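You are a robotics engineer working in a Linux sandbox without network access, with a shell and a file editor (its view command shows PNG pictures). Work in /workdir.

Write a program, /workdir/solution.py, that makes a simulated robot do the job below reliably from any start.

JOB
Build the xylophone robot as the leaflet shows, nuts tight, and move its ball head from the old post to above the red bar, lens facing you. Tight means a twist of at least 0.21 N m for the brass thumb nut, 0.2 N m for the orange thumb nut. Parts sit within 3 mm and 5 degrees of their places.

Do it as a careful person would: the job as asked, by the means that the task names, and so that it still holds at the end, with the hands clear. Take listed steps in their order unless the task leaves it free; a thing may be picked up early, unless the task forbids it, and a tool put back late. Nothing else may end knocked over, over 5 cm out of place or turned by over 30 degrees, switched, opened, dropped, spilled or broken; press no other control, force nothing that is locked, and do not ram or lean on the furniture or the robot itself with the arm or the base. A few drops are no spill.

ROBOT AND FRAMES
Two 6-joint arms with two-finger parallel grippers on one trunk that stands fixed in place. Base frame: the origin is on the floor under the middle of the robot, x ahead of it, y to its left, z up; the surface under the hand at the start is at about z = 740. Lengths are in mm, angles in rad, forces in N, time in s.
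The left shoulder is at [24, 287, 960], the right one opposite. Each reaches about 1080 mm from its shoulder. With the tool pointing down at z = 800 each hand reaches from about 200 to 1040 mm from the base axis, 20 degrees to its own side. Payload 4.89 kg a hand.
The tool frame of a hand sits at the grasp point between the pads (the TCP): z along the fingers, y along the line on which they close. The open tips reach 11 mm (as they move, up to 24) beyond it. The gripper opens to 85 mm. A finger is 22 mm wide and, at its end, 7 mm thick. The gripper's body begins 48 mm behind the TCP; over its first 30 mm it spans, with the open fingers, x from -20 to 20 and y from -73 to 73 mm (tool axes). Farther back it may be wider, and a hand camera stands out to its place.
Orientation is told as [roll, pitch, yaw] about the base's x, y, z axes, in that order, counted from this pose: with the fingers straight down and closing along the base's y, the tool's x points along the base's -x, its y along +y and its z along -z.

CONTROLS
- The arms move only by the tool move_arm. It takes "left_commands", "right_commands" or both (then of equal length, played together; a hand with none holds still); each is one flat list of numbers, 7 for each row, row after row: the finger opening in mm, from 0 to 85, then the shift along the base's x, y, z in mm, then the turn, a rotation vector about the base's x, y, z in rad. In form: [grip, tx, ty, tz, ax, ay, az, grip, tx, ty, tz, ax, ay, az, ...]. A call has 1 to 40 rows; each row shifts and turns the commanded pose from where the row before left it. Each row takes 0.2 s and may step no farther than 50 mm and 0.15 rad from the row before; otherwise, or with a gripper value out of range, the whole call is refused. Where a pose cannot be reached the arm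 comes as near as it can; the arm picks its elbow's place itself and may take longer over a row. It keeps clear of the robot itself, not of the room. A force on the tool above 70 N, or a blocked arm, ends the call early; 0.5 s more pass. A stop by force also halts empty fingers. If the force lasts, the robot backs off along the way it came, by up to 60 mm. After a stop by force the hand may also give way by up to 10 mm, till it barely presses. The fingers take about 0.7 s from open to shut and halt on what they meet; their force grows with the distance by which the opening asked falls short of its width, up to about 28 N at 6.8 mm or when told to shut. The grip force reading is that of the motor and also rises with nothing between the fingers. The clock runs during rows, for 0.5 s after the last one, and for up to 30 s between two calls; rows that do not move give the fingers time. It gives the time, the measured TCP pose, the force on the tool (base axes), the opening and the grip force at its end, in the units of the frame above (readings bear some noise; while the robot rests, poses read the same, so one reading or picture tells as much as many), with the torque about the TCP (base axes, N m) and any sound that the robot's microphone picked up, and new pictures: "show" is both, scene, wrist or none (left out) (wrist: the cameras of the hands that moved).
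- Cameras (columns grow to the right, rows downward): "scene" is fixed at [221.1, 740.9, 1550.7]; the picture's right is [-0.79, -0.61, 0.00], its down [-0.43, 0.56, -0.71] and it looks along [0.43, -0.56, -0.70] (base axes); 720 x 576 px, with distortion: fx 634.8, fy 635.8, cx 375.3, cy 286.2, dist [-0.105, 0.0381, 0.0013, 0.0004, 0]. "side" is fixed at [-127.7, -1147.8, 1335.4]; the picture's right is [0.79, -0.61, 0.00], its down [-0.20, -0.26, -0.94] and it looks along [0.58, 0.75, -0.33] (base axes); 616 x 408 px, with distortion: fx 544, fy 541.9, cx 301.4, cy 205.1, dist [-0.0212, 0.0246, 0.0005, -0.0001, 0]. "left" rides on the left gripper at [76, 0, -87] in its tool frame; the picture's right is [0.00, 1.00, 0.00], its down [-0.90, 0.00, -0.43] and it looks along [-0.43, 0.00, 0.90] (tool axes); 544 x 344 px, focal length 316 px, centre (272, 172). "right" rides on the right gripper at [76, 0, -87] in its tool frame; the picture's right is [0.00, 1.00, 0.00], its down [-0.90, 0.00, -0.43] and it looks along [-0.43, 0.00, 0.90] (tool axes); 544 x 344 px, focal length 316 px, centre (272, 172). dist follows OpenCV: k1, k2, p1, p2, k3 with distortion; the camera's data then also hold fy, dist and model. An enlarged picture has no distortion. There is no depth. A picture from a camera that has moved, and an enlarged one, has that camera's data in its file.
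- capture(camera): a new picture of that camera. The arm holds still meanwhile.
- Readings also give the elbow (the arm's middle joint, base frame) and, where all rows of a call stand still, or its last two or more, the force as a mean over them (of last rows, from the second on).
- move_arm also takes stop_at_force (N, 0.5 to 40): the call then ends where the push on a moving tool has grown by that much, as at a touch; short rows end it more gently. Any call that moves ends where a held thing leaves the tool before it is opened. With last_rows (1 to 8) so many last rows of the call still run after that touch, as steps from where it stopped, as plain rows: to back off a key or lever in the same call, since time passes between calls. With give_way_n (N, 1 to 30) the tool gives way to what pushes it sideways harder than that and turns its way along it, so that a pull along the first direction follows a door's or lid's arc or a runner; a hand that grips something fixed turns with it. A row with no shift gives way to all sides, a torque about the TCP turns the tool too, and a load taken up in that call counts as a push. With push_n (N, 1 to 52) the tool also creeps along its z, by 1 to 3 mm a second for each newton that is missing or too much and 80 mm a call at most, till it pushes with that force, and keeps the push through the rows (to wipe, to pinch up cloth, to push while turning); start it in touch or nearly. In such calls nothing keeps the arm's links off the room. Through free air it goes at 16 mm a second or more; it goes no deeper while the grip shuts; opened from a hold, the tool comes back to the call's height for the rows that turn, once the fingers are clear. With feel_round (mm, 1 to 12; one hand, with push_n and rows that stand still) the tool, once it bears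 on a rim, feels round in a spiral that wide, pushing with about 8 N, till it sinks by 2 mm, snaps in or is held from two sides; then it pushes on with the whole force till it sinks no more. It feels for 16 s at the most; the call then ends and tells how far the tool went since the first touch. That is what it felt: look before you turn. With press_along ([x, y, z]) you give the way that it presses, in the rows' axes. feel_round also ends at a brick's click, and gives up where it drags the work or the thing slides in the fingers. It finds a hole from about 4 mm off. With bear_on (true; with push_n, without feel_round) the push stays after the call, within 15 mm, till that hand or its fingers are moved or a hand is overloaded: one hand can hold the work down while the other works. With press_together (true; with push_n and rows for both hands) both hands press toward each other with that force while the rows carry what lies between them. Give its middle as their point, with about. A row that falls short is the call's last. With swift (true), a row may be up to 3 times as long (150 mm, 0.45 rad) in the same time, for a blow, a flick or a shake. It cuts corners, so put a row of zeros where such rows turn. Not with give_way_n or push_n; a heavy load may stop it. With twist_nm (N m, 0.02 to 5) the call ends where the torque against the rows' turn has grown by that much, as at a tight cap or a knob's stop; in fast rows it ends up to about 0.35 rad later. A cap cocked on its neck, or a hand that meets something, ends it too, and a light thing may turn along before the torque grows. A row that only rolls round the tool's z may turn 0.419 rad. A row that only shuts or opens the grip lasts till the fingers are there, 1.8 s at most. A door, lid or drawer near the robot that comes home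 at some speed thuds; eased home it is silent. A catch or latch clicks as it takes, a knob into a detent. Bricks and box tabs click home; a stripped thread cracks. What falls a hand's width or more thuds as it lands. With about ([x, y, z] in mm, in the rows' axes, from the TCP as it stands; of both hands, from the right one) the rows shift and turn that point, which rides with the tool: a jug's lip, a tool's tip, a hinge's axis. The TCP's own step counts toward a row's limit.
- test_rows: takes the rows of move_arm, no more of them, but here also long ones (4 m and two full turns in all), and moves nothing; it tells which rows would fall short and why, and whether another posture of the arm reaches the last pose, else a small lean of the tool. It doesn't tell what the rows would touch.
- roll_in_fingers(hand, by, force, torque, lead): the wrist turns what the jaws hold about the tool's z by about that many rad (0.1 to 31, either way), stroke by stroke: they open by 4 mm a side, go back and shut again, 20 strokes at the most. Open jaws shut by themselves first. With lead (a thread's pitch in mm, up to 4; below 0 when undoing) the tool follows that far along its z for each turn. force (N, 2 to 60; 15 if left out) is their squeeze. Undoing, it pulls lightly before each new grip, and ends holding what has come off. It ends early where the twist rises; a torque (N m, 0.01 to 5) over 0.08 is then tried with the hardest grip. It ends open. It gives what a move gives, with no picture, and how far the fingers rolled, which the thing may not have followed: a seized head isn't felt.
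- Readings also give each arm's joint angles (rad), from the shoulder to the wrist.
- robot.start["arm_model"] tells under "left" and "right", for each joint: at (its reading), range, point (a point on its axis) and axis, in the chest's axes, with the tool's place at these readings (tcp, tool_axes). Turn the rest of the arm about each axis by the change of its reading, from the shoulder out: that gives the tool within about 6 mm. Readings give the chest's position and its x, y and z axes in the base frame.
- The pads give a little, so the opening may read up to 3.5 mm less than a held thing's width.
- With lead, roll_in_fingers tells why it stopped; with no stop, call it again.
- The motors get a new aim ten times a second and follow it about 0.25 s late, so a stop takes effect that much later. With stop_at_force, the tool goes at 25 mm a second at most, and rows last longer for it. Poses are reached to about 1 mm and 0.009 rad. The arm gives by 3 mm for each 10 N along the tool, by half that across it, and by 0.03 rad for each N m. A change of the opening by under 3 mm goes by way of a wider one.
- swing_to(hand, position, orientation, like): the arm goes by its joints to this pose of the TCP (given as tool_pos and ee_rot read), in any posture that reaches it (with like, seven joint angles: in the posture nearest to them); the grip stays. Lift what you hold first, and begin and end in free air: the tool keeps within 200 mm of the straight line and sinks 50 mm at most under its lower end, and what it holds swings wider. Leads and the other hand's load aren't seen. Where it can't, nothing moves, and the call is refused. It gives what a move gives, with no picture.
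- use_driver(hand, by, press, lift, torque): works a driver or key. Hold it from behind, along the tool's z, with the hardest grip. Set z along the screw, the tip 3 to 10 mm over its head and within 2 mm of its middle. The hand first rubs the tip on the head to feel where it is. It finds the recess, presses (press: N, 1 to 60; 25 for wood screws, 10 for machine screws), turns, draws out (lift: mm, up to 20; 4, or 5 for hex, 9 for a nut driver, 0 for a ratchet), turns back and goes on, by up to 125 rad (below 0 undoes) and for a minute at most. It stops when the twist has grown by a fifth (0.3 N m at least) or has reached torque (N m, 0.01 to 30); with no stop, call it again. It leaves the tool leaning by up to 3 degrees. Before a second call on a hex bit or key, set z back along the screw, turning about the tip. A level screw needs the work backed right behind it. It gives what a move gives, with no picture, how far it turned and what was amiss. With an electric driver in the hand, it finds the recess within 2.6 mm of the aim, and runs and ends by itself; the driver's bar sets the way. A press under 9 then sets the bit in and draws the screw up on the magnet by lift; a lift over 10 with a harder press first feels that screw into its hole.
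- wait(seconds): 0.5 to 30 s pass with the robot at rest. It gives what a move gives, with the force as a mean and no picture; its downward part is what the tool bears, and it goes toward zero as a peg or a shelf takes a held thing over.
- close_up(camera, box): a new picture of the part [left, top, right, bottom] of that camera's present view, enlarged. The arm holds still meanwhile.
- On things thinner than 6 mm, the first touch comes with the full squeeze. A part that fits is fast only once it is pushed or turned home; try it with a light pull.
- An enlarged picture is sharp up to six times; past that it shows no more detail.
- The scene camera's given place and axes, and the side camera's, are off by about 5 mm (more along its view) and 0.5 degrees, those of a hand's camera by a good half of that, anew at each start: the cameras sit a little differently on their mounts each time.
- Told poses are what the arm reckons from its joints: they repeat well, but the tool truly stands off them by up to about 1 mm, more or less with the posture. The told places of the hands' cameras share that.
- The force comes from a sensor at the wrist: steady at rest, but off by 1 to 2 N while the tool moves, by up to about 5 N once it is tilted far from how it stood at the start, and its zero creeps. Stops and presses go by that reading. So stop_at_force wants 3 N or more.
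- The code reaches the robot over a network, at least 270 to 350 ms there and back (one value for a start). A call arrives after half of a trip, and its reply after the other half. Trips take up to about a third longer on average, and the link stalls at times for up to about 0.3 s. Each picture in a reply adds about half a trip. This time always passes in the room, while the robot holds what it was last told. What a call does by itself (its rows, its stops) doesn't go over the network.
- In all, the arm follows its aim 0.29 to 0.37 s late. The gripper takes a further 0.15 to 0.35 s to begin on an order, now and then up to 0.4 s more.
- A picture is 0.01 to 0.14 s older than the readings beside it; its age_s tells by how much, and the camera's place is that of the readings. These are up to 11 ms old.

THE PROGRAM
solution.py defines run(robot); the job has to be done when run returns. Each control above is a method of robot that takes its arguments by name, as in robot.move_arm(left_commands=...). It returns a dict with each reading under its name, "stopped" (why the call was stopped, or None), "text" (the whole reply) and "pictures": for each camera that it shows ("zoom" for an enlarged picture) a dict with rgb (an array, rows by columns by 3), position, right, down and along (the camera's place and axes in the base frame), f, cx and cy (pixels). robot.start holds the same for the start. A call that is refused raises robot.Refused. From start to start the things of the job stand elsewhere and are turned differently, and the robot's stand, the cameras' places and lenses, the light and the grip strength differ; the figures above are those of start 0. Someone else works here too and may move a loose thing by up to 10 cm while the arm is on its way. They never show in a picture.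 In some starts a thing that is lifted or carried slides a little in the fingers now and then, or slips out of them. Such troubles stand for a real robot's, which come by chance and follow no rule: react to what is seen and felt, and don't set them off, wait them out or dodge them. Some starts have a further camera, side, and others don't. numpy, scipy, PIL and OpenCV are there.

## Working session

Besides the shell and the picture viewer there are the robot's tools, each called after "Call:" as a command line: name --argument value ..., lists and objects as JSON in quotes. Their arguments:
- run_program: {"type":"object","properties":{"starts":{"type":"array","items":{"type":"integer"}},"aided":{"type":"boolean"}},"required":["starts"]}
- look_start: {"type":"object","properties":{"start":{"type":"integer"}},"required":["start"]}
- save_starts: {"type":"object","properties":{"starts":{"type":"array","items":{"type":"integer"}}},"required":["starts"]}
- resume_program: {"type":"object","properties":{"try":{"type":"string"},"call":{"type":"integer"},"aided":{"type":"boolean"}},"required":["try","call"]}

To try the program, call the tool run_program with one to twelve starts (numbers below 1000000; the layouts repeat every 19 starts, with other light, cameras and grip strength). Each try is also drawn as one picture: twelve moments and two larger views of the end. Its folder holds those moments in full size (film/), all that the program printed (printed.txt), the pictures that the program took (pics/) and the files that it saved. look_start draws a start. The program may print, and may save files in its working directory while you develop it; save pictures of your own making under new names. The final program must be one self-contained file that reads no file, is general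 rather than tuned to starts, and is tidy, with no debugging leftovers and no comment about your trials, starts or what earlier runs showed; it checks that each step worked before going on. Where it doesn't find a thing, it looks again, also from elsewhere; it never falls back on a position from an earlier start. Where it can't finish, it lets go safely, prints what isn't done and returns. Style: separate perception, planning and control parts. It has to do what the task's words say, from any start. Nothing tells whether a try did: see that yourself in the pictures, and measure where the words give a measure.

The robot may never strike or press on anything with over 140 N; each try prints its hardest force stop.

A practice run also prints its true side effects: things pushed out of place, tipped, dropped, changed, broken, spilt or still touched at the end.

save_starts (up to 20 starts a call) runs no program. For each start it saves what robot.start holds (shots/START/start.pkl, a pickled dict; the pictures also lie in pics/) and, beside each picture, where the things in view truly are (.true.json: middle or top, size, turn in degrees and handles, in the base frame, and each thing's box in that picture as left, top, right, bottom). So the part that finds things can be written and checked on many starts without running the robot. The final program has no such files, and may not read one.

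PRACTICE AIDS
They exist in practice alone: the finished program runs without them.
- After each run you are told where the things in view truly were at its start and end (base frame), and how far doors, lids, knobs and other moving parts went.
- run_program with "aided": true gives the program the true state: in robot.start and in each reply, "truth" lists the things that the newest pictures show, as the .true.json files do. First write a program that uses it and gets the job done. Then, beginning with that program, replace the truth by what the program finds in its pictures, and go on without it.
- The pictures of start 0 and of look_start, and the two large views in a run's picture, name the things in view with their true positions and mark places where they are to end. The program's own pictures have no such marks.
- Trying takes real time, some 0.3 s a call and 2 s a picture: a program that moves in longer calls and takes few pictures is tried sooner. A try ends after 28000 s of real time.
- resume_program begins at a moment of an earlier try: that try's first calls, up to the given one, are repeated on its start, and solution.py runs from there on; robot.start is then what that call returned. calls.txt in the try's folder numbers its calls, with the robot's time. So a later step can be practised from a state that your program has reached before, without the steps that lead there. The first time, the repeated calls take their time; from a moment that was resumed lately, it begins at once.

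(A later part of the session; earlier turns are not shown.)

```bash
cd /workdir; wc -l dev/src/*.py; cat dev/build.py; cat dev/src/1_geometry.py dev/src/2_catalogue.py
```

```text
  251 dev/src/1_geometry.py
  212 dev/src/2_catalogue.py
  271 dev/src/3_perception.py
  137 dev/src/4_search.py
  282 dev/src/5_planning.py
  245 dev/src/6_control.py
  205 dev/src/7_job.py
 1603 total
import glob,sys
src=''.join(open(f).read() for f in sorted(glob.glob('/workdir/dev/src/[0-9]_*.py'))).rstrip()+'\n'
open('/workdir/dev/sol.py','w').write(src)
if len(sys.argv)>1:
    extra=''.join('\n\n'+open(f).read() for f in sys.argv[1:] if f!='final')
    open('/workdir/solution.py','w').write(src+extra)
print(src.count('\n'),'lines')
"""Builds the xylophone robot of the leaflet and moves its ball head over the red bar.

Perception fits edge models of the parts to the hand cameras' pictures, planning picks grasps
and paths that are in reach and clear of everything seen, and control carries them out by feel.
Places are given in the bench frame: its origin is on the table under the xylophone's square
post, x points from the bars toward the beam, z up. Lengths are in mm, angles in rad.
"""
import functools
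import itertools
from collections import namedtuple

import cv2
import numpy as np
from numpy.linalg import inv, norm
from scipy.optimize import least_squares
from scipy.spatial import ConvexHull
from scipy.spatial.transform import Rotation

# ======================================================================================
# Geometry
# ======================================================================================

X, Y, Z = np.eye(3)
PI = np.pi


def pose(place=(0, 0, 0), yaw=0.0, pitch=0.0, roll=0.0):
    T = np.eye(4)
    T[:3, :3] = Rotation.from_euler("xyz", (roll, pitch, yaw)).as_matrix()
    T[:3, 3] = place
    return T


def nudge(six):
    """The pose made of a shift and a rotation vector."""
    T = np.eye(4)
    T[:3, :3] = Rotation.from_rotvec(six[3:]).as_matrix()
    T[:3, 3] = six[:3]
    return T


def from_axes(place, y, z):
    T = np.eye(4)
    T[:3] = np.column_stack([np.cross(y, z), y, z, place])
    return T


def apply(T, points):
    return points @ T[:3, :3].T + T[:3, 3]


def shifted(T, by):
    moved = T.copy()
    moved[:3, 3] += by
    return moved


def turn_between(A, B):
    return Rotation.from_matrix(B[:3, :3] @ A[:3, :3].T).as_rotvec()


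def unit(v):
    return v / norm(v, axis=-1, keepdims=True)


def grid(*axes):
    return np.stack(np.meshgrid(*axes, indexing="ij"), -1).reshape(-1, len(axes))


def span(half, step):
    """Values from -half to half, zero among them."""
    count = int(round(half / step))
    return np.arange(-count, count + 1) * step


def rectangle(length, width, middle=(0, 0), yaw=0.0):
    corners = np.array([[1, 1], [-1, 1], [-1, -1], [1, -1]]) * [length / 2, width / 2]
    return corners @ pose(yaw=yaw)[:2, :2].T + middle


def circle(radius, middle=(0, 0), sides=32):
    angles = np.arange(sides) * 2 * PI / sides
    return radius * np.column_stack([np.cos(angles), np.sin(angles)]) + middle


def rounded_rectangle(length, width, radius, middle):
    arc = circle(radius, sides=12)
    corners = rectangle(length - 2 * radius, width - 2 * radius, middle)
    return np.concatenate([c + np.roll(arc, -3 * k, 0)[:4] for k, c in enumerate(corners)])


def at_height(outline, z):
    return np.column_stack([outline, np.full(len(outline), z)])


def ring_about_x(radius, x, z=0.0, sides=32):
    return at_height(circle(radius, (0, z), sides), x)[:, [2, 0, 1]]


def box_corners(xs, ys, zs):
    return grid(xs, ys, zs).astype(float)


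class Shape:
    """A rigid thing: the edges that a camera sees on it, and the convex solids that it fills."""

    def __init__(self):
        self.segments, self.tubes, self.balls, self.solids = [], [], [], []
        self._samples = {}

    def loop(self, points):
        self.segments += list(zip(points, np.roll(points, -1, 0)))
        return self

    def solid(self, points):
        self.solids.append(ConvexHull(points))
        return self

    def prism(self, outline, low, high, top=None, corners=True):
        below, above = at_height(outline, low), at_height(outline if top is None else top, high)
        if top is None:
            self.loop(below)
        if corners:
            self.segments += list(zip(below, above))
        return self.loop(above).solid(np.r_[below, above])

    def cylinder(self, radius, low, high, middle=(0, 0), ends=True):
        rim = circle(radius, middle, 16)
        self.tubes.append((np.r_[middle, low], np.r_[middle, high], radius))
        if ends:
            self.loop(at_height(circle(radius, middle), low))
            self.loop(at_height(circle(radius, middle), high))
        return self.solid(np.r_[at_height(rim, low), at_height(rim, high)])

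    def ball(self, middle, radius, flat=np.inf):
        self.balls.append((np.array(middle, float), radius))
        levels = np.maximum(radius * np.sin(np.linspace(-1.3, 1.3, 7)), -flat)
        rings = [at_height(circle(np.sqrt(radius**2 - z**2), sides=12), z) for z in levels]
        return self.solid(np.concatenate(rings) + middle)

    def faces(self):
        """For each solid, its planes as rows of an outward normal and an offset."""
        return [np.unique(hull.equations.round(4), axis=0) for hull in self.solids]

    def _stacked(self):
        return np.concatenate(self.faces), np.cumsum([0] + [len(f) for f in self.faces[:-1]])

    def corners(self):
        return np.concatenate([hull.points[hull.vertices] for hull in self.solids])

    def middle(self):
        return (self.corners.min(0) + self.corners.max(0)) / 2

    def radius(self):
        return norm(self.corners - self.middle, axis=1).max()

    def core(self):
        """A few dozen points inside, some way from the surface."""
        half = np.ptp(self.corners, axis=0) / 2
        points = self.middle + grid(*(span(h, h / 8) for h in half))
        points = points[self.distance(points) < -1.9]
        return points[np.random.default_rng(0).permutation(len(points))[:30]]

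    def skin(self, step):
        """Points spread over the surface, the corners among them."""
        points = [self.corners]
        for hull in self.solids:
            for triangle in hull.points[hull.simplices]:
                count = int(norm(triangle - np.roll(triangle, 1, 0), axis=1).max() / step) + 1
                weights = grid(range(count + 1), range(count + 1)) / count
                weights = weights[weights.sum(1) < 1.001]
                points.append(triangle[0] + weights @ (triangle[1:] - triangle[0]))
        points = np.concatenate(points)
        return points[np.unique(np.round(points / step), axis=0, return_index=True)[1]]

    def distance(self, points):
        """How far each point is outside, at the least; below zero inside."""
        planes, starts = self._stacked
        return np.maximum.reduceat(points @ planes[:, :3].T + planes[:, 3], starts, 1).min(1)

    def hides(self, points, eye):
        planes, starts = self._stacked
        here = points @ planes[:, :3].T + planes[:, 3] + 0.15
        gain = planes[:, :3] @ eye + planes[:, 3] + 0.15 - here + 1e-9
        crossing = -here / gain
        enter = np.maximum.reduceat(np.where(gain < 0, crossing, 0), starts, 1)
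        leave = np.minimum.reduceat(np.where(gain > 0, crossing, 1), starts, 1)
        hidden = (np.maximum(enter, 0) < np.minimum(leave, 1)).any(1)
        for middle, radius in self.balls:
            rays = unit(eye - points)
            ahead = ((middle - points) * rays).sum(1)
            miss = norm(points + ahead[:, None] * rays - middle, axis=1)
            hidden |= (ahead > 0) & (miss < radius - 0.2)
        return hidden

    def outline(self, eye, step):
        """Points on the edges and silhouettes that are seen from eye, with their tangents."""
        if step not in self._samples:
            self._samples[step] = sample_segments(self.segments, step)
        pieces = [self._samples[step]]
        for a, b, radius in self.tubes:
            along = unit(b - a)
            toward = eye - a - along * (along @ (eye - a))
            ratio = radius / max(norm(toward), radius)
            if ratio < 1:
                toward = unit(toward)
                side = np.sqrt(1 - ratio**2) * np.cross(along, toward)
                offsets = radius * np.array([ratio * toward + side, ratio * toward - side])
                pieces += [sample_segments([(a + o, b + o)], step) for o in offsets]
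        for middle, radius in self.balls:
            toward, ratio = unit(eye - middle), radius / norm(eye - middle)
            plane = from_axes(middle, unit(np.cross(toward, (0.6, 0.8, 0))), toward)
            rim = at_height(circle(1, sides=max(8, int(2 * PI * radius / step))), 0)
            points = apply(plane, radius * (rim * np.sqrt(1 - ratio**2) + ratio * Z))
            pieces.append((points, np.cross(Z, rim) @ plane[:3, :3].T))
        points, tangents = (np.concatenate(column) for column in zip(*pieces))
        seen = ~self.hides(points, eye)
        return points[seen], tangents[seen]


def sample_segments(segments, step):
    starts, ends = np.array(segments, float).reshape(-1, 2, 3).transpose(1, 0, 2)
    lengths = norm(ends - starts, axis=1)
    stations = np.arange(step / 2, lengths.sum(), step)
    index = np.searchsorted(np.cumsum(lengths), stations)
    tangents = unit(ends - starts)[index]
    return ends[index] - tangents * (np.cumsum(lengths)[index] - stations)[:, None], tangents


class Body:
    """A thing of the catalogue at a pose."""

    def __init__(self, kind, T, fixed=False):
        self.kind, self.T, self.fixed = kind, T, fixed
        self.sureness = 1.0

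    @property
    def shape(self):
        return SHAPES[self.kind]

    @property
    def middle(self):
        return apply(self.T, self.shape.middle)


# ======================================================================================
# Catalogue: the gripper, the kit, and where the leaflet puts each part
# ======================================================================================

CAMERA_MOUNT = from_axes((76.35, 0, -86.4), Y, (-np.sin(0.4448), 0, np.cos(0.4448)))
CAMERA_MOUNT = CAMERA_MOUNT @ pose(yaw=PI / 2)
FOCAL, PICTURE = 316.0, np.array([544, 344])
LINK = 84.85  # from a link's hole to its stud or peg
TENONS = [(2.2, y) for y in (99.0, 165.0, 231.0)]
RED_BAR = np.array([-114.0, 0.0, 32.0])
TABLE = np.array([[-490.0, -600.0], [300.0, 735.0]])
HEAD_AT_START = pose((4, -105.8, 66), yaw=PI / 2)


def fingertip(opening):
    """How far the fingertips reach beyond the TCP."""
    return -32.65 + np.sqrt(57.15**2 - (opening / 2 - 5.4) ** 2)


@functools.lru_cache(None)
def fingers(opening):
    shape, tip, inner = Shape(), fingertip(opening), opening / 2
    for side in (-1, 1):
        def slab(half_width, near, far, z):
            return box_corners((-half_width, half_width), (side * near, side * far), (z,))

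        shape.solid(np.r_[slab(11, inner, inner + 7, tip), slab(11, inner, inner + 7, tip - 38)])
        shape.solid(np.r_[slab(7, inner + 7, inner + 10, tip - 4),
                          slab(8, inner + 1, inner + 14, tip - 9),
                          slab(8, inner + 1, inner + 17, tip - 38)])
        shape.solid(np.r_[slab(9, inner + 2, inner + 16, tip - 36),
                          slab(13, inner + 2, inner + 31, tip - 44),
                          slab(19, inner + 1, inner + 12, tip - 46),
                          slab(19, 6, 30, tip - 88),
                          slab(14, 6, min(75, inner + 60), tip - 86)])
    return shape


def hand_back():
    """The palm, the wrist and the camera."""
    shape = Shape().solid(np.r_[box_corners((-20, 20), (-20, 20), (-48,)),
                                box_corners((-30, 30), (-64, 64), (-85,))])
    shape.cylinder(44, -160, -85).cylinder(55, -300, -160)
    shape.solid(box_corners((40, 100), (-21, 21), (-124, -81)))
    return shape.solid(box_corners((-54, -30), (-15, 15), (-124, -85)))


def stud(shape, radius, low, high, middle=(0, 0)):
    shape.cylinder(radius, low, high - 1, middle, ends=False)
    return shape.loop(at_height(circle(radius - 1, middle), high))


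def peg(shape, size, low, high, middle=(0, 0), yaw=0.0, chamfer=1.2, taper=2.0):
    """A square or oblong pin with a chamfered end."""
    outline = rectangle(*size, middle, yaw)
    top = rectangle(*np.subtract(size, 2 * chamfer), middle, yaw)
    return shape.prism(outline, low, high - taper).prism(outline, high - taper, high, top)


def xylophone():
    shape = Shape().solid(box_corners((-186, 42), (-134, 268), (0, 6)))
    shape.solid(box_corners((-30.1, 35.6), (-127, 259), (0, 39.1)))
    shape.segments += [((x, -115, 39.1), (x, 245, 39.1)) for x in (-30.1, 35.6)]
    shape.solid(np.r_[box_corners((-157, -71), (-112,), (6, 32)),
                      box_corners((-178, -50), (244,), (6, 32))])
    for nail in grid((-141.85, -86.1), 32.86 * np.arange(-3, 8)):
        shape.loop(at_height(circle(2, nail, 12), 33))
    for middle in TENONS:
        peg(shape, (32, 14), 39.1, 48.5, middle)
    stud(peg(shape, (10, 10), 39.1, 106.1, yaw=PI / 4), 3.95, 106.1, 120)
    old_post = HEAD_AT_START[:2, 3]
    shape.cylinder(12.9, 39.1, 66, old_post, ends=False)
    return shape.solid(box_corners((-4, 4), (-4, 4), (66, 80)) + np.r_[old_post, 0])


def leaflet():
    sheet = np.array([[0, 210, 1], [148, 210, 258], [148, -210, 258], [0, -210, 1]], float)
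    return Shape().loop(sheet).solid(np.r_[sheet, box_corners((0, 192), (-210, 210), (0,))])


def rack():
    shape = Shape()
    for side in (-1, 1):
        shape.prism(rectangle(9.8, 169.5, (40 * side, 0)), 0, 16.3)
        shape.prism(rectangle(70, 9.3, (0, 30.8 * side)), 0, 4, corners=False)
    return shape


def carriage():
    shape = Shape().prism(rectangle(61, 28), 0, 31).loop(at_height(rectangle(33, 15), 0))
    return shape.loop(at_height(circle(9.7, (16.5, 0)), 31)).loop(ring_about_x(4.5, -30.5, 23))


def solenoid():
    shape = Shape().cylinder(9, 0, 35).cylinder(3, 36, 40.5)
    return shape.loop(at_height(circle(9), 17)).loop(at_height(circle(9), 31))


def mallet():
    """Its origin is at the tip, which points along x."""
    shape = Shape().ball((-114.3, 0, 0), 11).loop(ring_about_x(2.2, 0, sides=12))
    shape.tubes.append((-104 * X, -1.5 * X, 3.0))
    return shape.solid(np.r_[ring_about_x(3, -104, sides=8), ring_about_x(3, -1, sides=8)])


def sleeve(radius, height, bore):
    shape = Shape().cylinder(radius, 0, height)
    return shape.loop(at_height(circle(bore), 0)).loop(at_height(circle(bore), height))


def thumb_nut(radius, bore):
    shape = Shape().cylinder(0.98 * radius, 4, 15).cylinder(0.6 * radius, 0, 4, ends=False)
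    return shape.loop(at_height(circle(bore), 0)).loop(at_height(circle(bore), 15))


def link():
    """Its origin is under its hole, and it points along x."""
    shape = Shape().prism(rounded_rectangle(117, 28, 5.5, (LINK / 2, 0)), 0, 12, corners=False)
    hole = rectangle(10.8, 10.8)
    return shape.loop(at_height(hole, 0)).loop(at_height(hole, 12))


def ball_head():
    """Its origin is under its socket, and its lens looks along x."""
    shape = Shape().ball((0, 0, 23), 28, flat=23).loop(at_height(rectangle(9, 9), 0))
    shape.loop(at_height(circle(23.5), 38.6)).loop(at_height(circle(22.5), 40))
    shape.loop(ring_about_x(13, 24.9, 23)).loop(ring_about_x(9, 31, 23))
    shape.tubes.append((np.array([24.8, 0, 23]), np.array([29.5, 0, 23]), 13.0))
    return shape.solid(np.r_[ring_about_x(13, 24.8, 23, 16), ring_about_x(13, 30.5, 23, 16)])


SHAPES = {
    "xylophone": xylophone(),
    "leaflet": leaflet(),
    "rack": rack(),
    "carriage": carriage(),
    "solenoid": solenoid(),
    "mallet": mallet(),
    "column": sleeve(16, 55, 7.5),
    "collar": sleeve(14, 12, 6.1),
    "brass nut": thumb_nut(15, 4.25),
    "orange nut": thumb_nut(13, 3.25),
    "lower link": stud(peg(link(), (10, 10), 12, 23, (LINK, 0), 0, 2, 3), 3, 23, 36, (LINK, 0)),
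    "upper link": peg(link(), (8, 8), 12, 37, (LINK, 0), PI / 4, 1),
    "head": ball_head(),
}
HAND_BACK = hand_back()

# The logarithms of red / green, blue / green and green, each less the table's: middle, spread.
COLOURS = {
    "pale": ((0.16, -0.16, 0.6), (0.09, 0.12, 0.85)),
    "dark": ((0.16, -0.10, -1.1), (0.11, 0.12, 0.95)),
    "copper": ((0.5, -0.25, -1.0), (0.35, 0.35, 0.9)),
    "wood": ((0.26, -0.42, 0.3), (0.14, 0.21, 0.7)),
    "violet": ((0.1, 0.25, -0.6), (0.12, 0.2, 0.7)),
    "brass": ((0.36, -1.25, 0.0), (0.16, 0.6, 0.8)),
    "orange": ((0.62, -0.85, 0.0), (0.25, 0.42, 0.8)),
    "teal": ((-0.5, -0.05, 0.0), (0.33, 0.12, 0.9)),
}

# A place to hold a part by: a point between the pads, the line they close on, and its drawback.
Nip = namedtuple("Nip", "point axis width cost")


def round_nips(width, *heights):
    axes = at_height(circle(1, sides=24)[:12], 0)
    return [Nip(z * Z, axis, width, 2 * k) for k, z in enumerate(heights) for axis in axes]


CARRIAGE_NIPS = [Nip(np.array([x, 0, z]), axis, width, cost) for x, z, axis, width, cost in (
    (0, 15, Y, 28, 0), (0, 24, Y, 28, 1), (14, 15, Y, 28, 2), (-14, 15, Y, 28, 2),
    (0, 15, X, 61, 3), (0, 24, X, 61, 4))]
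LINK_NIPS = [Nip(np.array([x, 0, 10.3]), Y, 28, cost) for x, cost in (
    (5, 0), (18, 2), (42, 6), (75, 8))] + [Nip(np.array([42, 0, 6]), Z, 12, 6)]
MALLET_NIPS = [Nip(-48 * X, Y, 6, 0), Nip(-66 * X, Y, 6, 2)]

# count: how many the kit has; repeats: how often it looks the same in a turn about z (0: round)
Kind = namedtuple("Kind", "count colours repeats nips")
KIT = {
    "rack": Kind(1, ["dark"], 2, []),
    "carriage": Kind(3, ["pale"], 1, CARRIAGE_NIPS),
    "solenoid": Kind(3, ["dark", "copper"], 0, round_nips(18, 28, 18)),
    "mallet": Kind(3, ["wood", "violet"], 1, MALLET_NIPS),
    "column": Kind(1, ["pale"], 0, round_nips(32, 42, 28)),
    "collar": Kind(1, ["dark"], 0, round_nips(28, 10.3, 6)),
    "brass nut": Kind(1, ["brass"], 0, round_nips(29, 10.5)),
    "orange nut": Kind(1, ["orange"], 0, round_nips(25.5, 10.5)),
    "lower link": Kind(1, ["pale"], 1, LINK_NIPS),
    "upper link": Kind(1, ["teal"], 1, LINK_NIPS),
    "head": Kind(1, ["pale", "dark"], 1, [Nip(16 * Z, Y, 56, 0)]),
}
AS_LAID_OUT = [(kind, pose((0, 0, 17 if kind == "mallet" else 0))) for kind in KIT if kind != "head"]

# A part goes to a place on its parent, along a way; entry is how much of the way it is engaged.
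Step = namedtuple("Step", "name kind parent place way entry thread", defaults=[None])
Thread = namedtuple("Thread", "pitch torque")
STEPS = [
    *(Step(f"carriage {k}", "carriage", "xylophone", pose((*tenon, 39.1)), -Z, 9.5)
      for k, tenon in enumerate(TENONS, 1)),
    *(Step(f"solenoid {k}", "solenoid", f"carriage {k}", pose((16.5, 0, 15.7)), -Z, 15.5)
      for k in (1, 2, 3)),
    *(Step(f"mallet {k}", "mallet", f"carriage {k}", pose((0, 0, 23)), X, 30.5) for k in (1, 2, 3)),
    Step("column", "column", "xylophone", pose((0, 0, 39.1)), -Z, 81),
    Step("lower link", "lower link", "xylophone", pose((0, 0, 94.1), -0.75 * PI), -Z, 26),
    Step("brass nut", "brass nut", "xylophone", pose((0, 0, 106.1)), -Z, 14, Thread(1.25, 0.3)),
    Step("upper link", "upper link", "lower link", pose((LINK, 0, 12), -PI / 2), -Z, 24),
    Step("collar", "collar", "upper link", pose((LINK, 0, 12)), -Z, 25),
    Step("orange nut", "orange nut", "lower link", pose((LINK, 0, 24)), -Z, 12, Thread(1.0, 0.3)),
    Step("head", "head", "upper link", pose((LINK, 0, 24), PI / 4), -Z, 13),
]
```

```bash
cd /workdir; cat dev/src/3_perception.py
```

```text
# ======================================================================================
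# Perception
# ======================================================================================

HEADINGS = 8  # edge directions told apart
Fit = namedtuple("Fit", "T support seen")


def told_pose(picture):
    axes = np.column_stack([picture[name] for name in ("right", "down", "along")])
    return nudge(np.r_[picture["position"], Rotation.from_matrix(axes).as_rotvec()])


@functools.lru_cache(None)
def table_points(step):
    return at_height(grid(*(np.arange(low, high, step) for low, high in TABLE.T)), 0)


class View:
    """A picture, the pose of its camera, and the known shapes that may hide things in it."""

    def __init__(self, picture, camera, tool, blockers):
        self.rgb, self.camera, self.tool, self.blockers = picture["rgb"], camera, tool, blockers
        self.told = told_pose(picture)
        self.focal = picture["f"]
        self.centre = np.array([picture["cx"], picture["cy"]]) - 0.5
        self.size = np.array(self.rgb.shape[1::-1])
        self.smooth = cv2.GaussianBlur(self.rgb.astype(np.float32), (0, 0), 0.7)
        self.grain = np.median(norm(np.diff(self.smooth, axis=1), axis=2))
        self._edge_maps, self._paint_maps = {}, {}

    @property
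    def eye(self):
        return self.camera[:3, 3]

    def local(self, points):
        return (points - self.eye) @ self.camera[:3, :3]

    def project(self, points):
        local = self.local(points)
        return self.centre + self.focal * local[..., :2] / np.maximum(local[..., 2:], 1)

    def on_level(self, pixels, z):
        """Where the rays of these pixels meet the height z."""
        rays = at_height((pixels - self.centre) / self.focal, 1) @ self.camera[:3, :3].T
        return self.eye + rays * (z - self.eye[2]) / rays[:, 2:]

    def grain_size(self, point):
        """The width of a pixel at this point."""
        return max(self.local(point)[2], 1) / self.focal

    def depth(self):
        """For each pixel, how far it is to the nearest blocker."""
        depth = np.full(self.size[::-1] // 2, 1e4, np.float32)
        pixels = grid(*(2 * np.arange(n) + 0.5 for n in depth.shape))[:, ::-1]
        rays = at_height((pixels - self.centre) / self.focal, 1).reshape(*depth.shape, 3)
        for shape, T in self.blockers:
            relative = inv(T) @ self.camera
            for hull, planes in zip(shape.solids, shape.faces):
                corners = self.project(apply(T, hull.points)) / 2
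                low = np.clip(corners.min(0) - 1, 0, self.size // 2).astype(int)
                high = np.clip(corners.max(0) + 2, 0, self.size // 2).astype(int)
                window = np.s_[low[1]:high[1], low[0]:high[0]]
                gain = rays[window] @ (planes[:, :3] @ relative[:3, :3]).T + 1e-9
                crossing = -(planes[:, :3] @ relative[:3, 3] + planes[:, 3]) / gain
                enter = np.where(gain < 0, crossing, 0).max(2)
                hit = (enter > 0) & (enter < np.where(gain > 0, crossing, 1e4).min(2))
                depth[window] = np.where(hit, np.minimum(depth[window], enter), depth[window])
        return cv2.erode(depth, np.ones((3, 3)))

    def shows(self, points):
        pixels, distance = self.project(points), self.local(points)[:, 2]
        inside = ((pixels > 3) & (pixels < self.size - 4)).all(1) & (distance > 30)
        u, v = (pixels.clip(0, self.size - 1) / 2).astype(int).T
        return inside & (distance < self.depth[v, u] + 2 + 6 * distance / self.focal)

    def outline(self, shape, T, step):
        """The edge points that this view shows of a shape, and their normals in the picture."""
        points, tangents = shape.outline(apply(inv(T), self.eye), step)
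        placed = apply(T, points)
        along = self.project(placed + 0.1 * tangents @ T[:3, :3].T) - self.project(placed)
        shown = self.shows(placed)
        return points[shown], unit(along[shown] + 1e-9)[:, ::-1] * [1, -1]

    def edge_map(self, shrink):
        """For each heading, how edge-like each pixel of the shrunk picture is, from 0 to 1."""
        if shrink not in self._edge_maps:
            image = cv2.GaussianBlur(self.smooth, (0, 0), 0.4 * shrink)[::shrink, ::shrink]
            image = np.log(image + 25)
            du, dv = (cv2.Sobel(image, -1, *order, scale=1 / 8) for order in ((1, 0), (0, 1)))
            slopes = np.array([norm(du * np.cos(a) + dv * np.sin(a), axis=2)
                               for a in np.arange(HEADINGS) * PI / HEADINGS], np.float32)
            floor = 1.5 * np.median(slopes)
            edges = (slopes - 1.5 * np.roll(slopes, HEADINGS // 2, 0) - floor).clip(0)
            edges /= edges + floor + 0.015
            spread = [cv2.blur(cv2.dilate(layer, np.ones((3, 3))), (3, 3)) for layer in edges]
            self._edge_maps[shrink] = (np.array(spread) * 2 + edges) / 3
        return self._edge_maps[shrink]

    def pixels_of(self, points, shifts, shrink=1):
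        """Rows and columns, in the shrunk picture, of the points moved by each of the shifts."""
        x, y, z = (np.add.outer(a, b, dtype=np.float32) for a, b in
                   zip((shifts @ self.camera[:3, :3]).T, self.local(points).T))
        zoom, centre = np.float32(self.focal / shrink) / z, self.centre / shrink + 0.5
        last = (self.size - 1) // shrink
        return ((y * zoom + float(centre[1])).astype(int).clip(0, last[1]),
                (x * zoom + float(centre[0])).astype(int).clip(0, last[0]))

    def scores(self, shape, T, shifts, coarseness):
        """How well the picture's edges bear out a shape at T moved by each of the shifts."""
        points, normals = self.outline(shape, T, round(max(2, shape.radius / 10)))
        if len(points) < 12:
            return np.zeros(len(shifts))
        shrink = max(1, round(coarseness / 2 / self.grain_size(apply(T, shape.middle))))
        headings = np.round(np.arctan2(normals[:, 1], normals[:, 0]) * HEADINGS / PI).astype(int)
        rows, columns = self.pixels_of(apply(T, points), shifts, shrink)
        return self.edge_map(shrink)[headings % HEADINGS, rows, columns].sum(1) / (len(points) + 6)

    def tint(self):
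        """Each pixel's colour against the table's, in the terms of COLOURS."""
        red, green, blue = np.log(self.smooth + 8).transpose(2, 0, 1)
        tint = np.dstack([red - green, blue - green, green])
        table = table_points(8)
        table = table[self.shows(table)]
        samples = tint[self.pixels_of(table, np.zeros((1, 3)))][0] if len(table) > 20 else tint[::8]
        samples = samples.reshape(-1, 3)
        bluest = samples[samples[:, 1] - samples[:, 0] >= np.median(samples[:, 1] - samples[:, 0])]
        return tint - np.median(bluest, axis=0)

    def paint(self, kind):
        """How well each pixel's colour suits a kind of part, from 0 to 1."""
        if kind not in self._paint_maps:
            misses = [np.square(np.square((self.tint - np.float32(middle)) / np.float32(spread)))
                      for middle, spread in map(COLOURS.get, KIT[kind].colours)]
            self._paint_maps[kind] = np.exp(-np.sum(misses, axis=3).min(0))
        return self._paint_maps[kind]

    def colour_shares(self, kind, T, shifts):
        """How much of a part at T, moved by each of the shifts, is seen in its own colour."""
        core = apply(T, SHAPES[kind].core)
        rows, columns = self.pixels_of(core, shifts)
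        depth = np.add.outer(shifts @ self.camera[:3, 2], self.local(core)[:, 2])
        shown = self.depth[rows // 2, columns // 2] > depth - 8
        return (self.paint(kind)[rows, columns] * shown).sum(1) / shown.sum(1).clip(0.8 * len(core))

    def nearest_edges(self, pixels, normals, reach):
        """For each pixel, the offset along its normal of the likeliest edge, or nan."""
        steps = span(reach + 1.5, 0.5)
        tangents = normals[:, ::-1] * [1, -1]
        profile = 0
        for side in (-1.5, 0, 1.5):
            spots = (pixels + side * tangents)[:, None] + steps[:, None] * normals[:, None]
            profile += cv2.remap(self.smooth, spots.astype(np.float32), None, cv2.INTER_CUBIC,
                                 borderMode=cv2.BORDER_REPLICATE) / 3
        slope = norm(profile[:, 2:] - profile[:, :-2], axis=2)
        before, here, after, steps = slope[:, :-2], slope[:, 1:-1], slope[:, 2:], steps[2:-2]
        peaks = (here > before) & (here >= after) & (here > 1.5 + 1.5 * self.grain)
        merit = np.where(peaks, np.sqrt(here) * np.exp(-0.5 * (steps / reach) ** 2), 0)
        best = np.arange(len(pixels)), merit.argmax(1)
        bend = np.minimum(before[best] - 2 * here[best] + after[best], -1e-6)
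        offsets = steps[best[1]] + 0.25 * (before[best] - after[best]) / bend
        return np.where(merit[best] > 0, offsets, np.nan)

    def matches(self, shape, T, reach):
        """Model points with the picture's edge points and normals, found within reach mm."""
        size = self.grain_size(apply(T, shape.middle))
        points, normals = self.outline(shape, T, 1.0 if size < 0.6 else 2.0)
        if not len(points):
            return points, normals, normals, 0
        pixels = self.project(apply(T, points))
        offsets = self.nearest_edges(pixels, normals, max(1.5, reach / size))
        found = np.isfinite(offsets)
        edges = pixels + offsets[:, None] * normals
        return points[found], edges[found], normals[found], len(points)


def refine(shape, T, views, slack, axes=np.eye(4), reaches=(3, 2, 1.2, 0.7, 0.5)):
    """Pulls a pose onto the pictures' edges; slack is how far it may be off along and about axes."""
    start, free = T, np.flatnonzero(slack)
    stiffness = 1 / np.array(slack, float)[free] ** 2
    change, support, seen = np.zeros(6), 0, 0
    pivot = shifted(axes, apply(T, shape.middle) - axes[:3, 3])
    for reach in reaches:
        matches = [view.matches(shape, T, reach) for view in views]
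        seen = sum(match[3] for match in matches)
        for _ in range(3):
            system, pull, support = np.diag(stiffness), stiffness * change[free], 0
            for view, (points, edges, normals, _) in zip(views, matches):
                placed = apply(T, points)
                local, size = view.local(placed), view.grain_size(apply(T, shape.middle))
                errors = ((view.project(placed) - edges) * normals).sum(1)
                slope = np.column_stack([normals, -(normals * local[:, :2]).sum(1) / local[:, 2]])
                slope = (slope * view.focal / local[:, 2:]) @ view.camera[:3, :3].T @ pivot[:3, :3]
                arms = apply(inv(pivot), placed) - change[:3]
                jacobian = np.column_stack([slope, np.cross(arms, slope)])[:, free]
                weights = 1 / (1 + (errors / max(0.5, reach / size / 3)) ** 2)
                weights *= 100 / (len(points) + 30) / (1 + (0.15 / size) ** 2)
                system += jacobian.T @ (weights[:, None] * jacobian)
                pull += jacobian.T @ (weights * errors)
                support += (abs(errors) < max(0.8, 0.45 / size)).sum()
            change[free] -= np.linalg.solve(system, pull)
            T = pivot @ nudge(change) @ inv(pivot) @ start
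    return Fit(T, support / (seen + 5), seen)


def best_of(shape, views, poses, shifts, coarseness):
    """The pose and shift, of those given, that the views bear out best."""
    table = np.array([sum(view.scores(shape, T, shifts, coarseness) for view in views)
                      for T in poses])
    row, column = np.unravel_index(table.argmax(), table.shape)
    return shifted(poses[row], shifts[column])


def turned(shape, T, axis, angles):
    """The poses of a shape turned about its middle."""
    pivot = pose(apply(T, shape.middle))
    return [pivot @ nudge(np.r_[0, 0, 0, angle * axis]) @ inv(pivot) @ T for angle in angles]


def find_red_bar(view, table_height):
    """A first guess of the bench frame, from a view that is placed in the robot's frame."""
    red, green, blue = view.smooth.transpose(2, 0, 1)
    for ratio in (1.9, 1.7, 2.2):
        mask = (red > ratio * green) & (green < 1.4 * blue + 8)
        if not mask.any():
            continue
        mask &= red > 0.65 * np.percentile(red[mask], 85)
        labels = cv2.connectedComponents(mask.astype(np.uint8))[1]
        for label in np.flatnonzero(np.bincount(labels.ravel())[1:] > 150) + 1:
            points = view.on_level(np.argwhere(labels == label)[:, ::-1], table_height + RED_BAR[2])
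            variances, axes = np.linalg.eigh(np.cov(points[:, :2].T))
            width, length = np.sqrt(12 * variances.clip(0))
            if 23 < width < 31 and 94 < length < 108:
                yaw = np.arctan(axes[1, 1] / axes[0, 1])
                return pose(points.mean(0), yaw) @ pose(-RED_BAR)
    return None


def calibrate(views, frame, mount):
    """The bench frame and the camera's error on its mount that best explain views of the base."""
    shape = SHAPES["xylophone"]

    def place_cameras(x):
        new_frame, new_mount = frame @ pose(x[:3], x[3] / 200), mount @ nudge(x[4:10] / scale)
        for view, jitter in zip(views, x[10:].reshape(-1, 3)):
            view.camera = shifted(inv(new_frame) @ view.told @ new_mount, jitter)
        return new_frame, new_mount

    def errors(x):
        place_cameras(x)
        misses = [((view.project(points) - edges) * normals).sum(1)
                  for view, (points, edges, normals, _) in zip(views, matches)]
        robust = np.arcsinh(np.concatenate(misses) / 0.3)
        return np.r_[0.25 * robust, x[:10] / 5, x[10:] / 0.3]

    scale, x = np.array([1, 1, 1, 300, 300, 300]), np.zeros(10 + 3 * len(views))
    place_cameras(x)
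    poses = []
    for view in views:
        T = best_of(shape, [view], [np.eye(4)], grid(span(7, 1), span(7, 1), [0]), 1.5)
        poses.append(refine(shape, T, [view], (3, 3, 3, 0.01, 0.01, 0.02)).T)
    for _ in range(2):
        matches = [view.matches(shape, T, 0.7) for view, T in zip(views, poses)]
        x = least_squares(errors, x, method="lm").x
        frame_and_mount, poses = place_cameras(x), [np.eye(4)] * len(views)
    support = refine(shape, np.eye(4), views, [0.01] * 3 + [0] * 3, reaches=[0.7]).support
    return (*frame_and_mount, support)
```

```bash
cd /workdir; cat dev/src/4_search.py
```

```text
ON_TABLE = (3, 3, 0, 0, 0, 0.1)  # slack of a thing whose height and lean are known


def headings_of(kind, rest):
    """A resting pose turned every way about z, in steps that a picture can tell apart."""
    shape, repeats = SHAPES[kind], KIT[kind].repeats if abs(rest[2, 2]) > 0.9 else 1
    count = int(2 * PI * shape.radius / 5 / repeats) if repeats else 1
    centred = shifted(rest, -apply(rest, shape.middle) * [1, 1, 0])
    return [pose(yaw=2 * PI * k / count / max(1, repeats)) @ centred for k in range(count)]


def candidates(view, kind, rest, spots):
    """The likeliest poses, one for each patch of the spots, of a part that rests in this way."""
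    shape, poses = SHAPES[kind], headings_of(kind, rest)
    middles = spots + apply(poses[0], shape.middle)
    to_paint = cv2.distanceTransform((view.paint(kind) < 0.5).astype(np.uint8), cv2.DIST_L2, 3)
    hollow = max(0, shape.distance(shape.middle[None])[0]) + 9
    near = to_paint[view.pixels_of(middles, np.zeros((1, 3)))][0] * view.local(middles)[:, 2]
    spots = spots[view.shows(middles + 10 * Z) & (near < hollow * view.focal)]
    shares = np.array([view.colour_shares(kind, T, spots) for T in poses])
    patches = np.round(spots[:, :2] / 24) @ [1, 1000]
    found = []
    for patch in np.unique(patches[shares.max(0) > 0.4]):
        here, local = spots[patches == patch], shares[:, patches == patch]
        middle, best = here.mean(0), (0.3, None)
        for k in np.flatnonzero(local.max(1) > max(0.4, 0.8 * local.max())):
            scores = view.scores(shape, shifted(poses[k], middle), here - middle, 3)
            scores *= np.minimum(1, local[k] / 0.55)
            if scores.max() > best[0]:
                best = scores.max(), shifted(poses[k], here[scores.argmax()])
        found += [best] if best[1] is not None else []
    return found


def merit(body, views):
    """How sure it is that the body is there, from the two views that tell most for it."""
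    here = np.zeros((1, 3))
    votes = [view.scores(body.shape, body.T, here, 1)[0]
             * min(1, view.colour_shares(body.kind, body.T, here)[0] / 0.55) for view in views]
    return float(np.mean(sorted(votes)[-2:])) if votes else 0.0


def overlap(first, second):
    if norm(first.middle - second.middle) > first.shape.radius + second.shape.radius:
        return False
    return any(a.shape.distance(apply(inv(a.T) @ b.T, b.shape.core)).min() < -1
               for a, b in ((first, second), (second, first)))


def detect(views, rests, spots, known):
    """The things that the views show on the spots, the surest first, none within a known one.

    rests lists the ways in which they may lie, as pairs of a kind and a pose.
    """
    for body in known:
        near = norm(spots - body.middle, axis=1) < body.shape.radius
        near[near] = body.shape.distance(apply(inv(body.T), spots[near] + 4 * Z)) < 3
        spots = spots[~near]
    found = []
    for kind, rest in rests:
        guesses = sorted((guess for view in views for guess in candidates(view, kind, rest, spots)),
                         key=lambda guess: -guess[0])
        tried = []
        for _, T in guesses:
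            body = Body(kind, T)
            if len(tried) > 6 * KIT[kind].count + 4 or any(overlap(body, other) for other in known):
                continue
            if any(norm(apply(T, body.shape.core) - core, axis=1).mean() < 8 for core in tried):
                continue
            tried.append(apply(T, body.shape.core))
            seeing = [view for view in views if view.shows(tried[-1] + 10 * Z).mean() > 0.7]
            if seeing:
                body.T = refine(body.shape, T, seeing, ON_TABLE, reaches=(3, 2, 1)).T
                found.append((merit(body, seeing), body))
    bodies = []
    for sureness, body in sorted(found, key=lambda entry: -entry[0]):
        if sureness > 0.2 and not any(overlap(body, other) for other in bodies):
            body.sureness = sureness
            bodies.append(body)
    return bodies


def find_leaflet(views):
    shape = SHAPES["leaflet"]
    places = grid((80, 140), span(120, 60) + 60, span(0.25, 0.02))
    poses = [pose((x, y, 0), yaw) for x, y, yaw in places]
    T = best_of(shape, views, poses, grid(span(32, 4), span(32, 4), [0]), 5)
    return refine(shape, T, views, (6, 6, 0, 0, 0, 0.03), reaches=(6, 4, 2))


def follow(body, views, distance=6, angle=0.1):
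    """Fits a resting body anew, which may have slid or turned by this much."""
    angles = span(angle, 1.5 / body.shape.radius) if KIT[body.kind].repeats else [0]
    shifts = grid(span(distance, 1.5), span(distance, 1.5), [0])
    T = best_of(body.shape, views, turned(body.shape, body.T, Z, angles), shifts, 1.5)
    return refine(body.shape, T, views, ON_TABLE, reaches=(2, 1.2, 0.7, 0.5))


def fit_in_hand(load, view):
    """Fits a held part, which may have slid between the pads; the pose is in the tool's frame."""
    shape, T, axes = load.shape, view.tool @ load.T, view.tool[:3, :3]
    pivot = view.tool @ pose((0, 0, 16))
    poses = [pivot @ pose(pitch=a) @ inv(pivot) @ T for a in span(0.45, 1.5 / shape.radius)]
    shifts = grid(span(9, 1.5), [0], span(15, 1.5)) @ axes.T
    slack = (1.5, 0.5, 1.5, 0.008, 0.04, 0.008)
    unmoved, moved = (refine(shape, guess, [view], slack, view.tool, (2, 1.2, 0.7, 0.5))
                      for guess in (T, best_of(shape, [view], poses, shifts, 1.5)))
    fit = moved if moved.support > unmoved.support + 0.03 else unmoved
    return fit._replace(T=inv(view.tool) @ fit.T)


def fit_in_place(body, way, views):
    """Fits a part that is on its seat but may stand out from it against the way it went in."""
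    shifts = np.arange(-2.0, 20)[:, None] * -way
    T = best_of(body.shape, views, [body.T], shifts, 1)
    turn = 0.03 if KIT[body.kind].repeats else 0
    return refine(body.shape, T, views, (*(0.5 + 1.5 * abs(way)), 0, 0, turn),
                  reaches=(2, 1.2, 0.7, 0.5))


def review(scene, views, spots, rests):
    """Brings the scene up to date with what the views show on these spots of the table."""
    for body in scene.loose():
        core = apply(body.T, body.shape.core)
        seeing = [view for view in views if view.shows(core + 10 * Z).mean() > 0.7]
        if seeing and norm((spots - body.middle)[:, :2], axis=1).min() < 10:
            body.T = follow(body, seeing).T
            body.sureness = merit(body, seeing)
            if body.sureness < 0.35:
                scene.bodies.remove(body)
    for body in detect(views, rests, spots, scene.bodies):
        rivals = [other for other in scene.bodies if other.kind == body.kind
                  and other.sureness > body.sureness - 0.15]
        if body.sureness > (0.3 if len(rivals) < KIT[body.kind].count else 0.6):
            scene.bodies.append(body)
```

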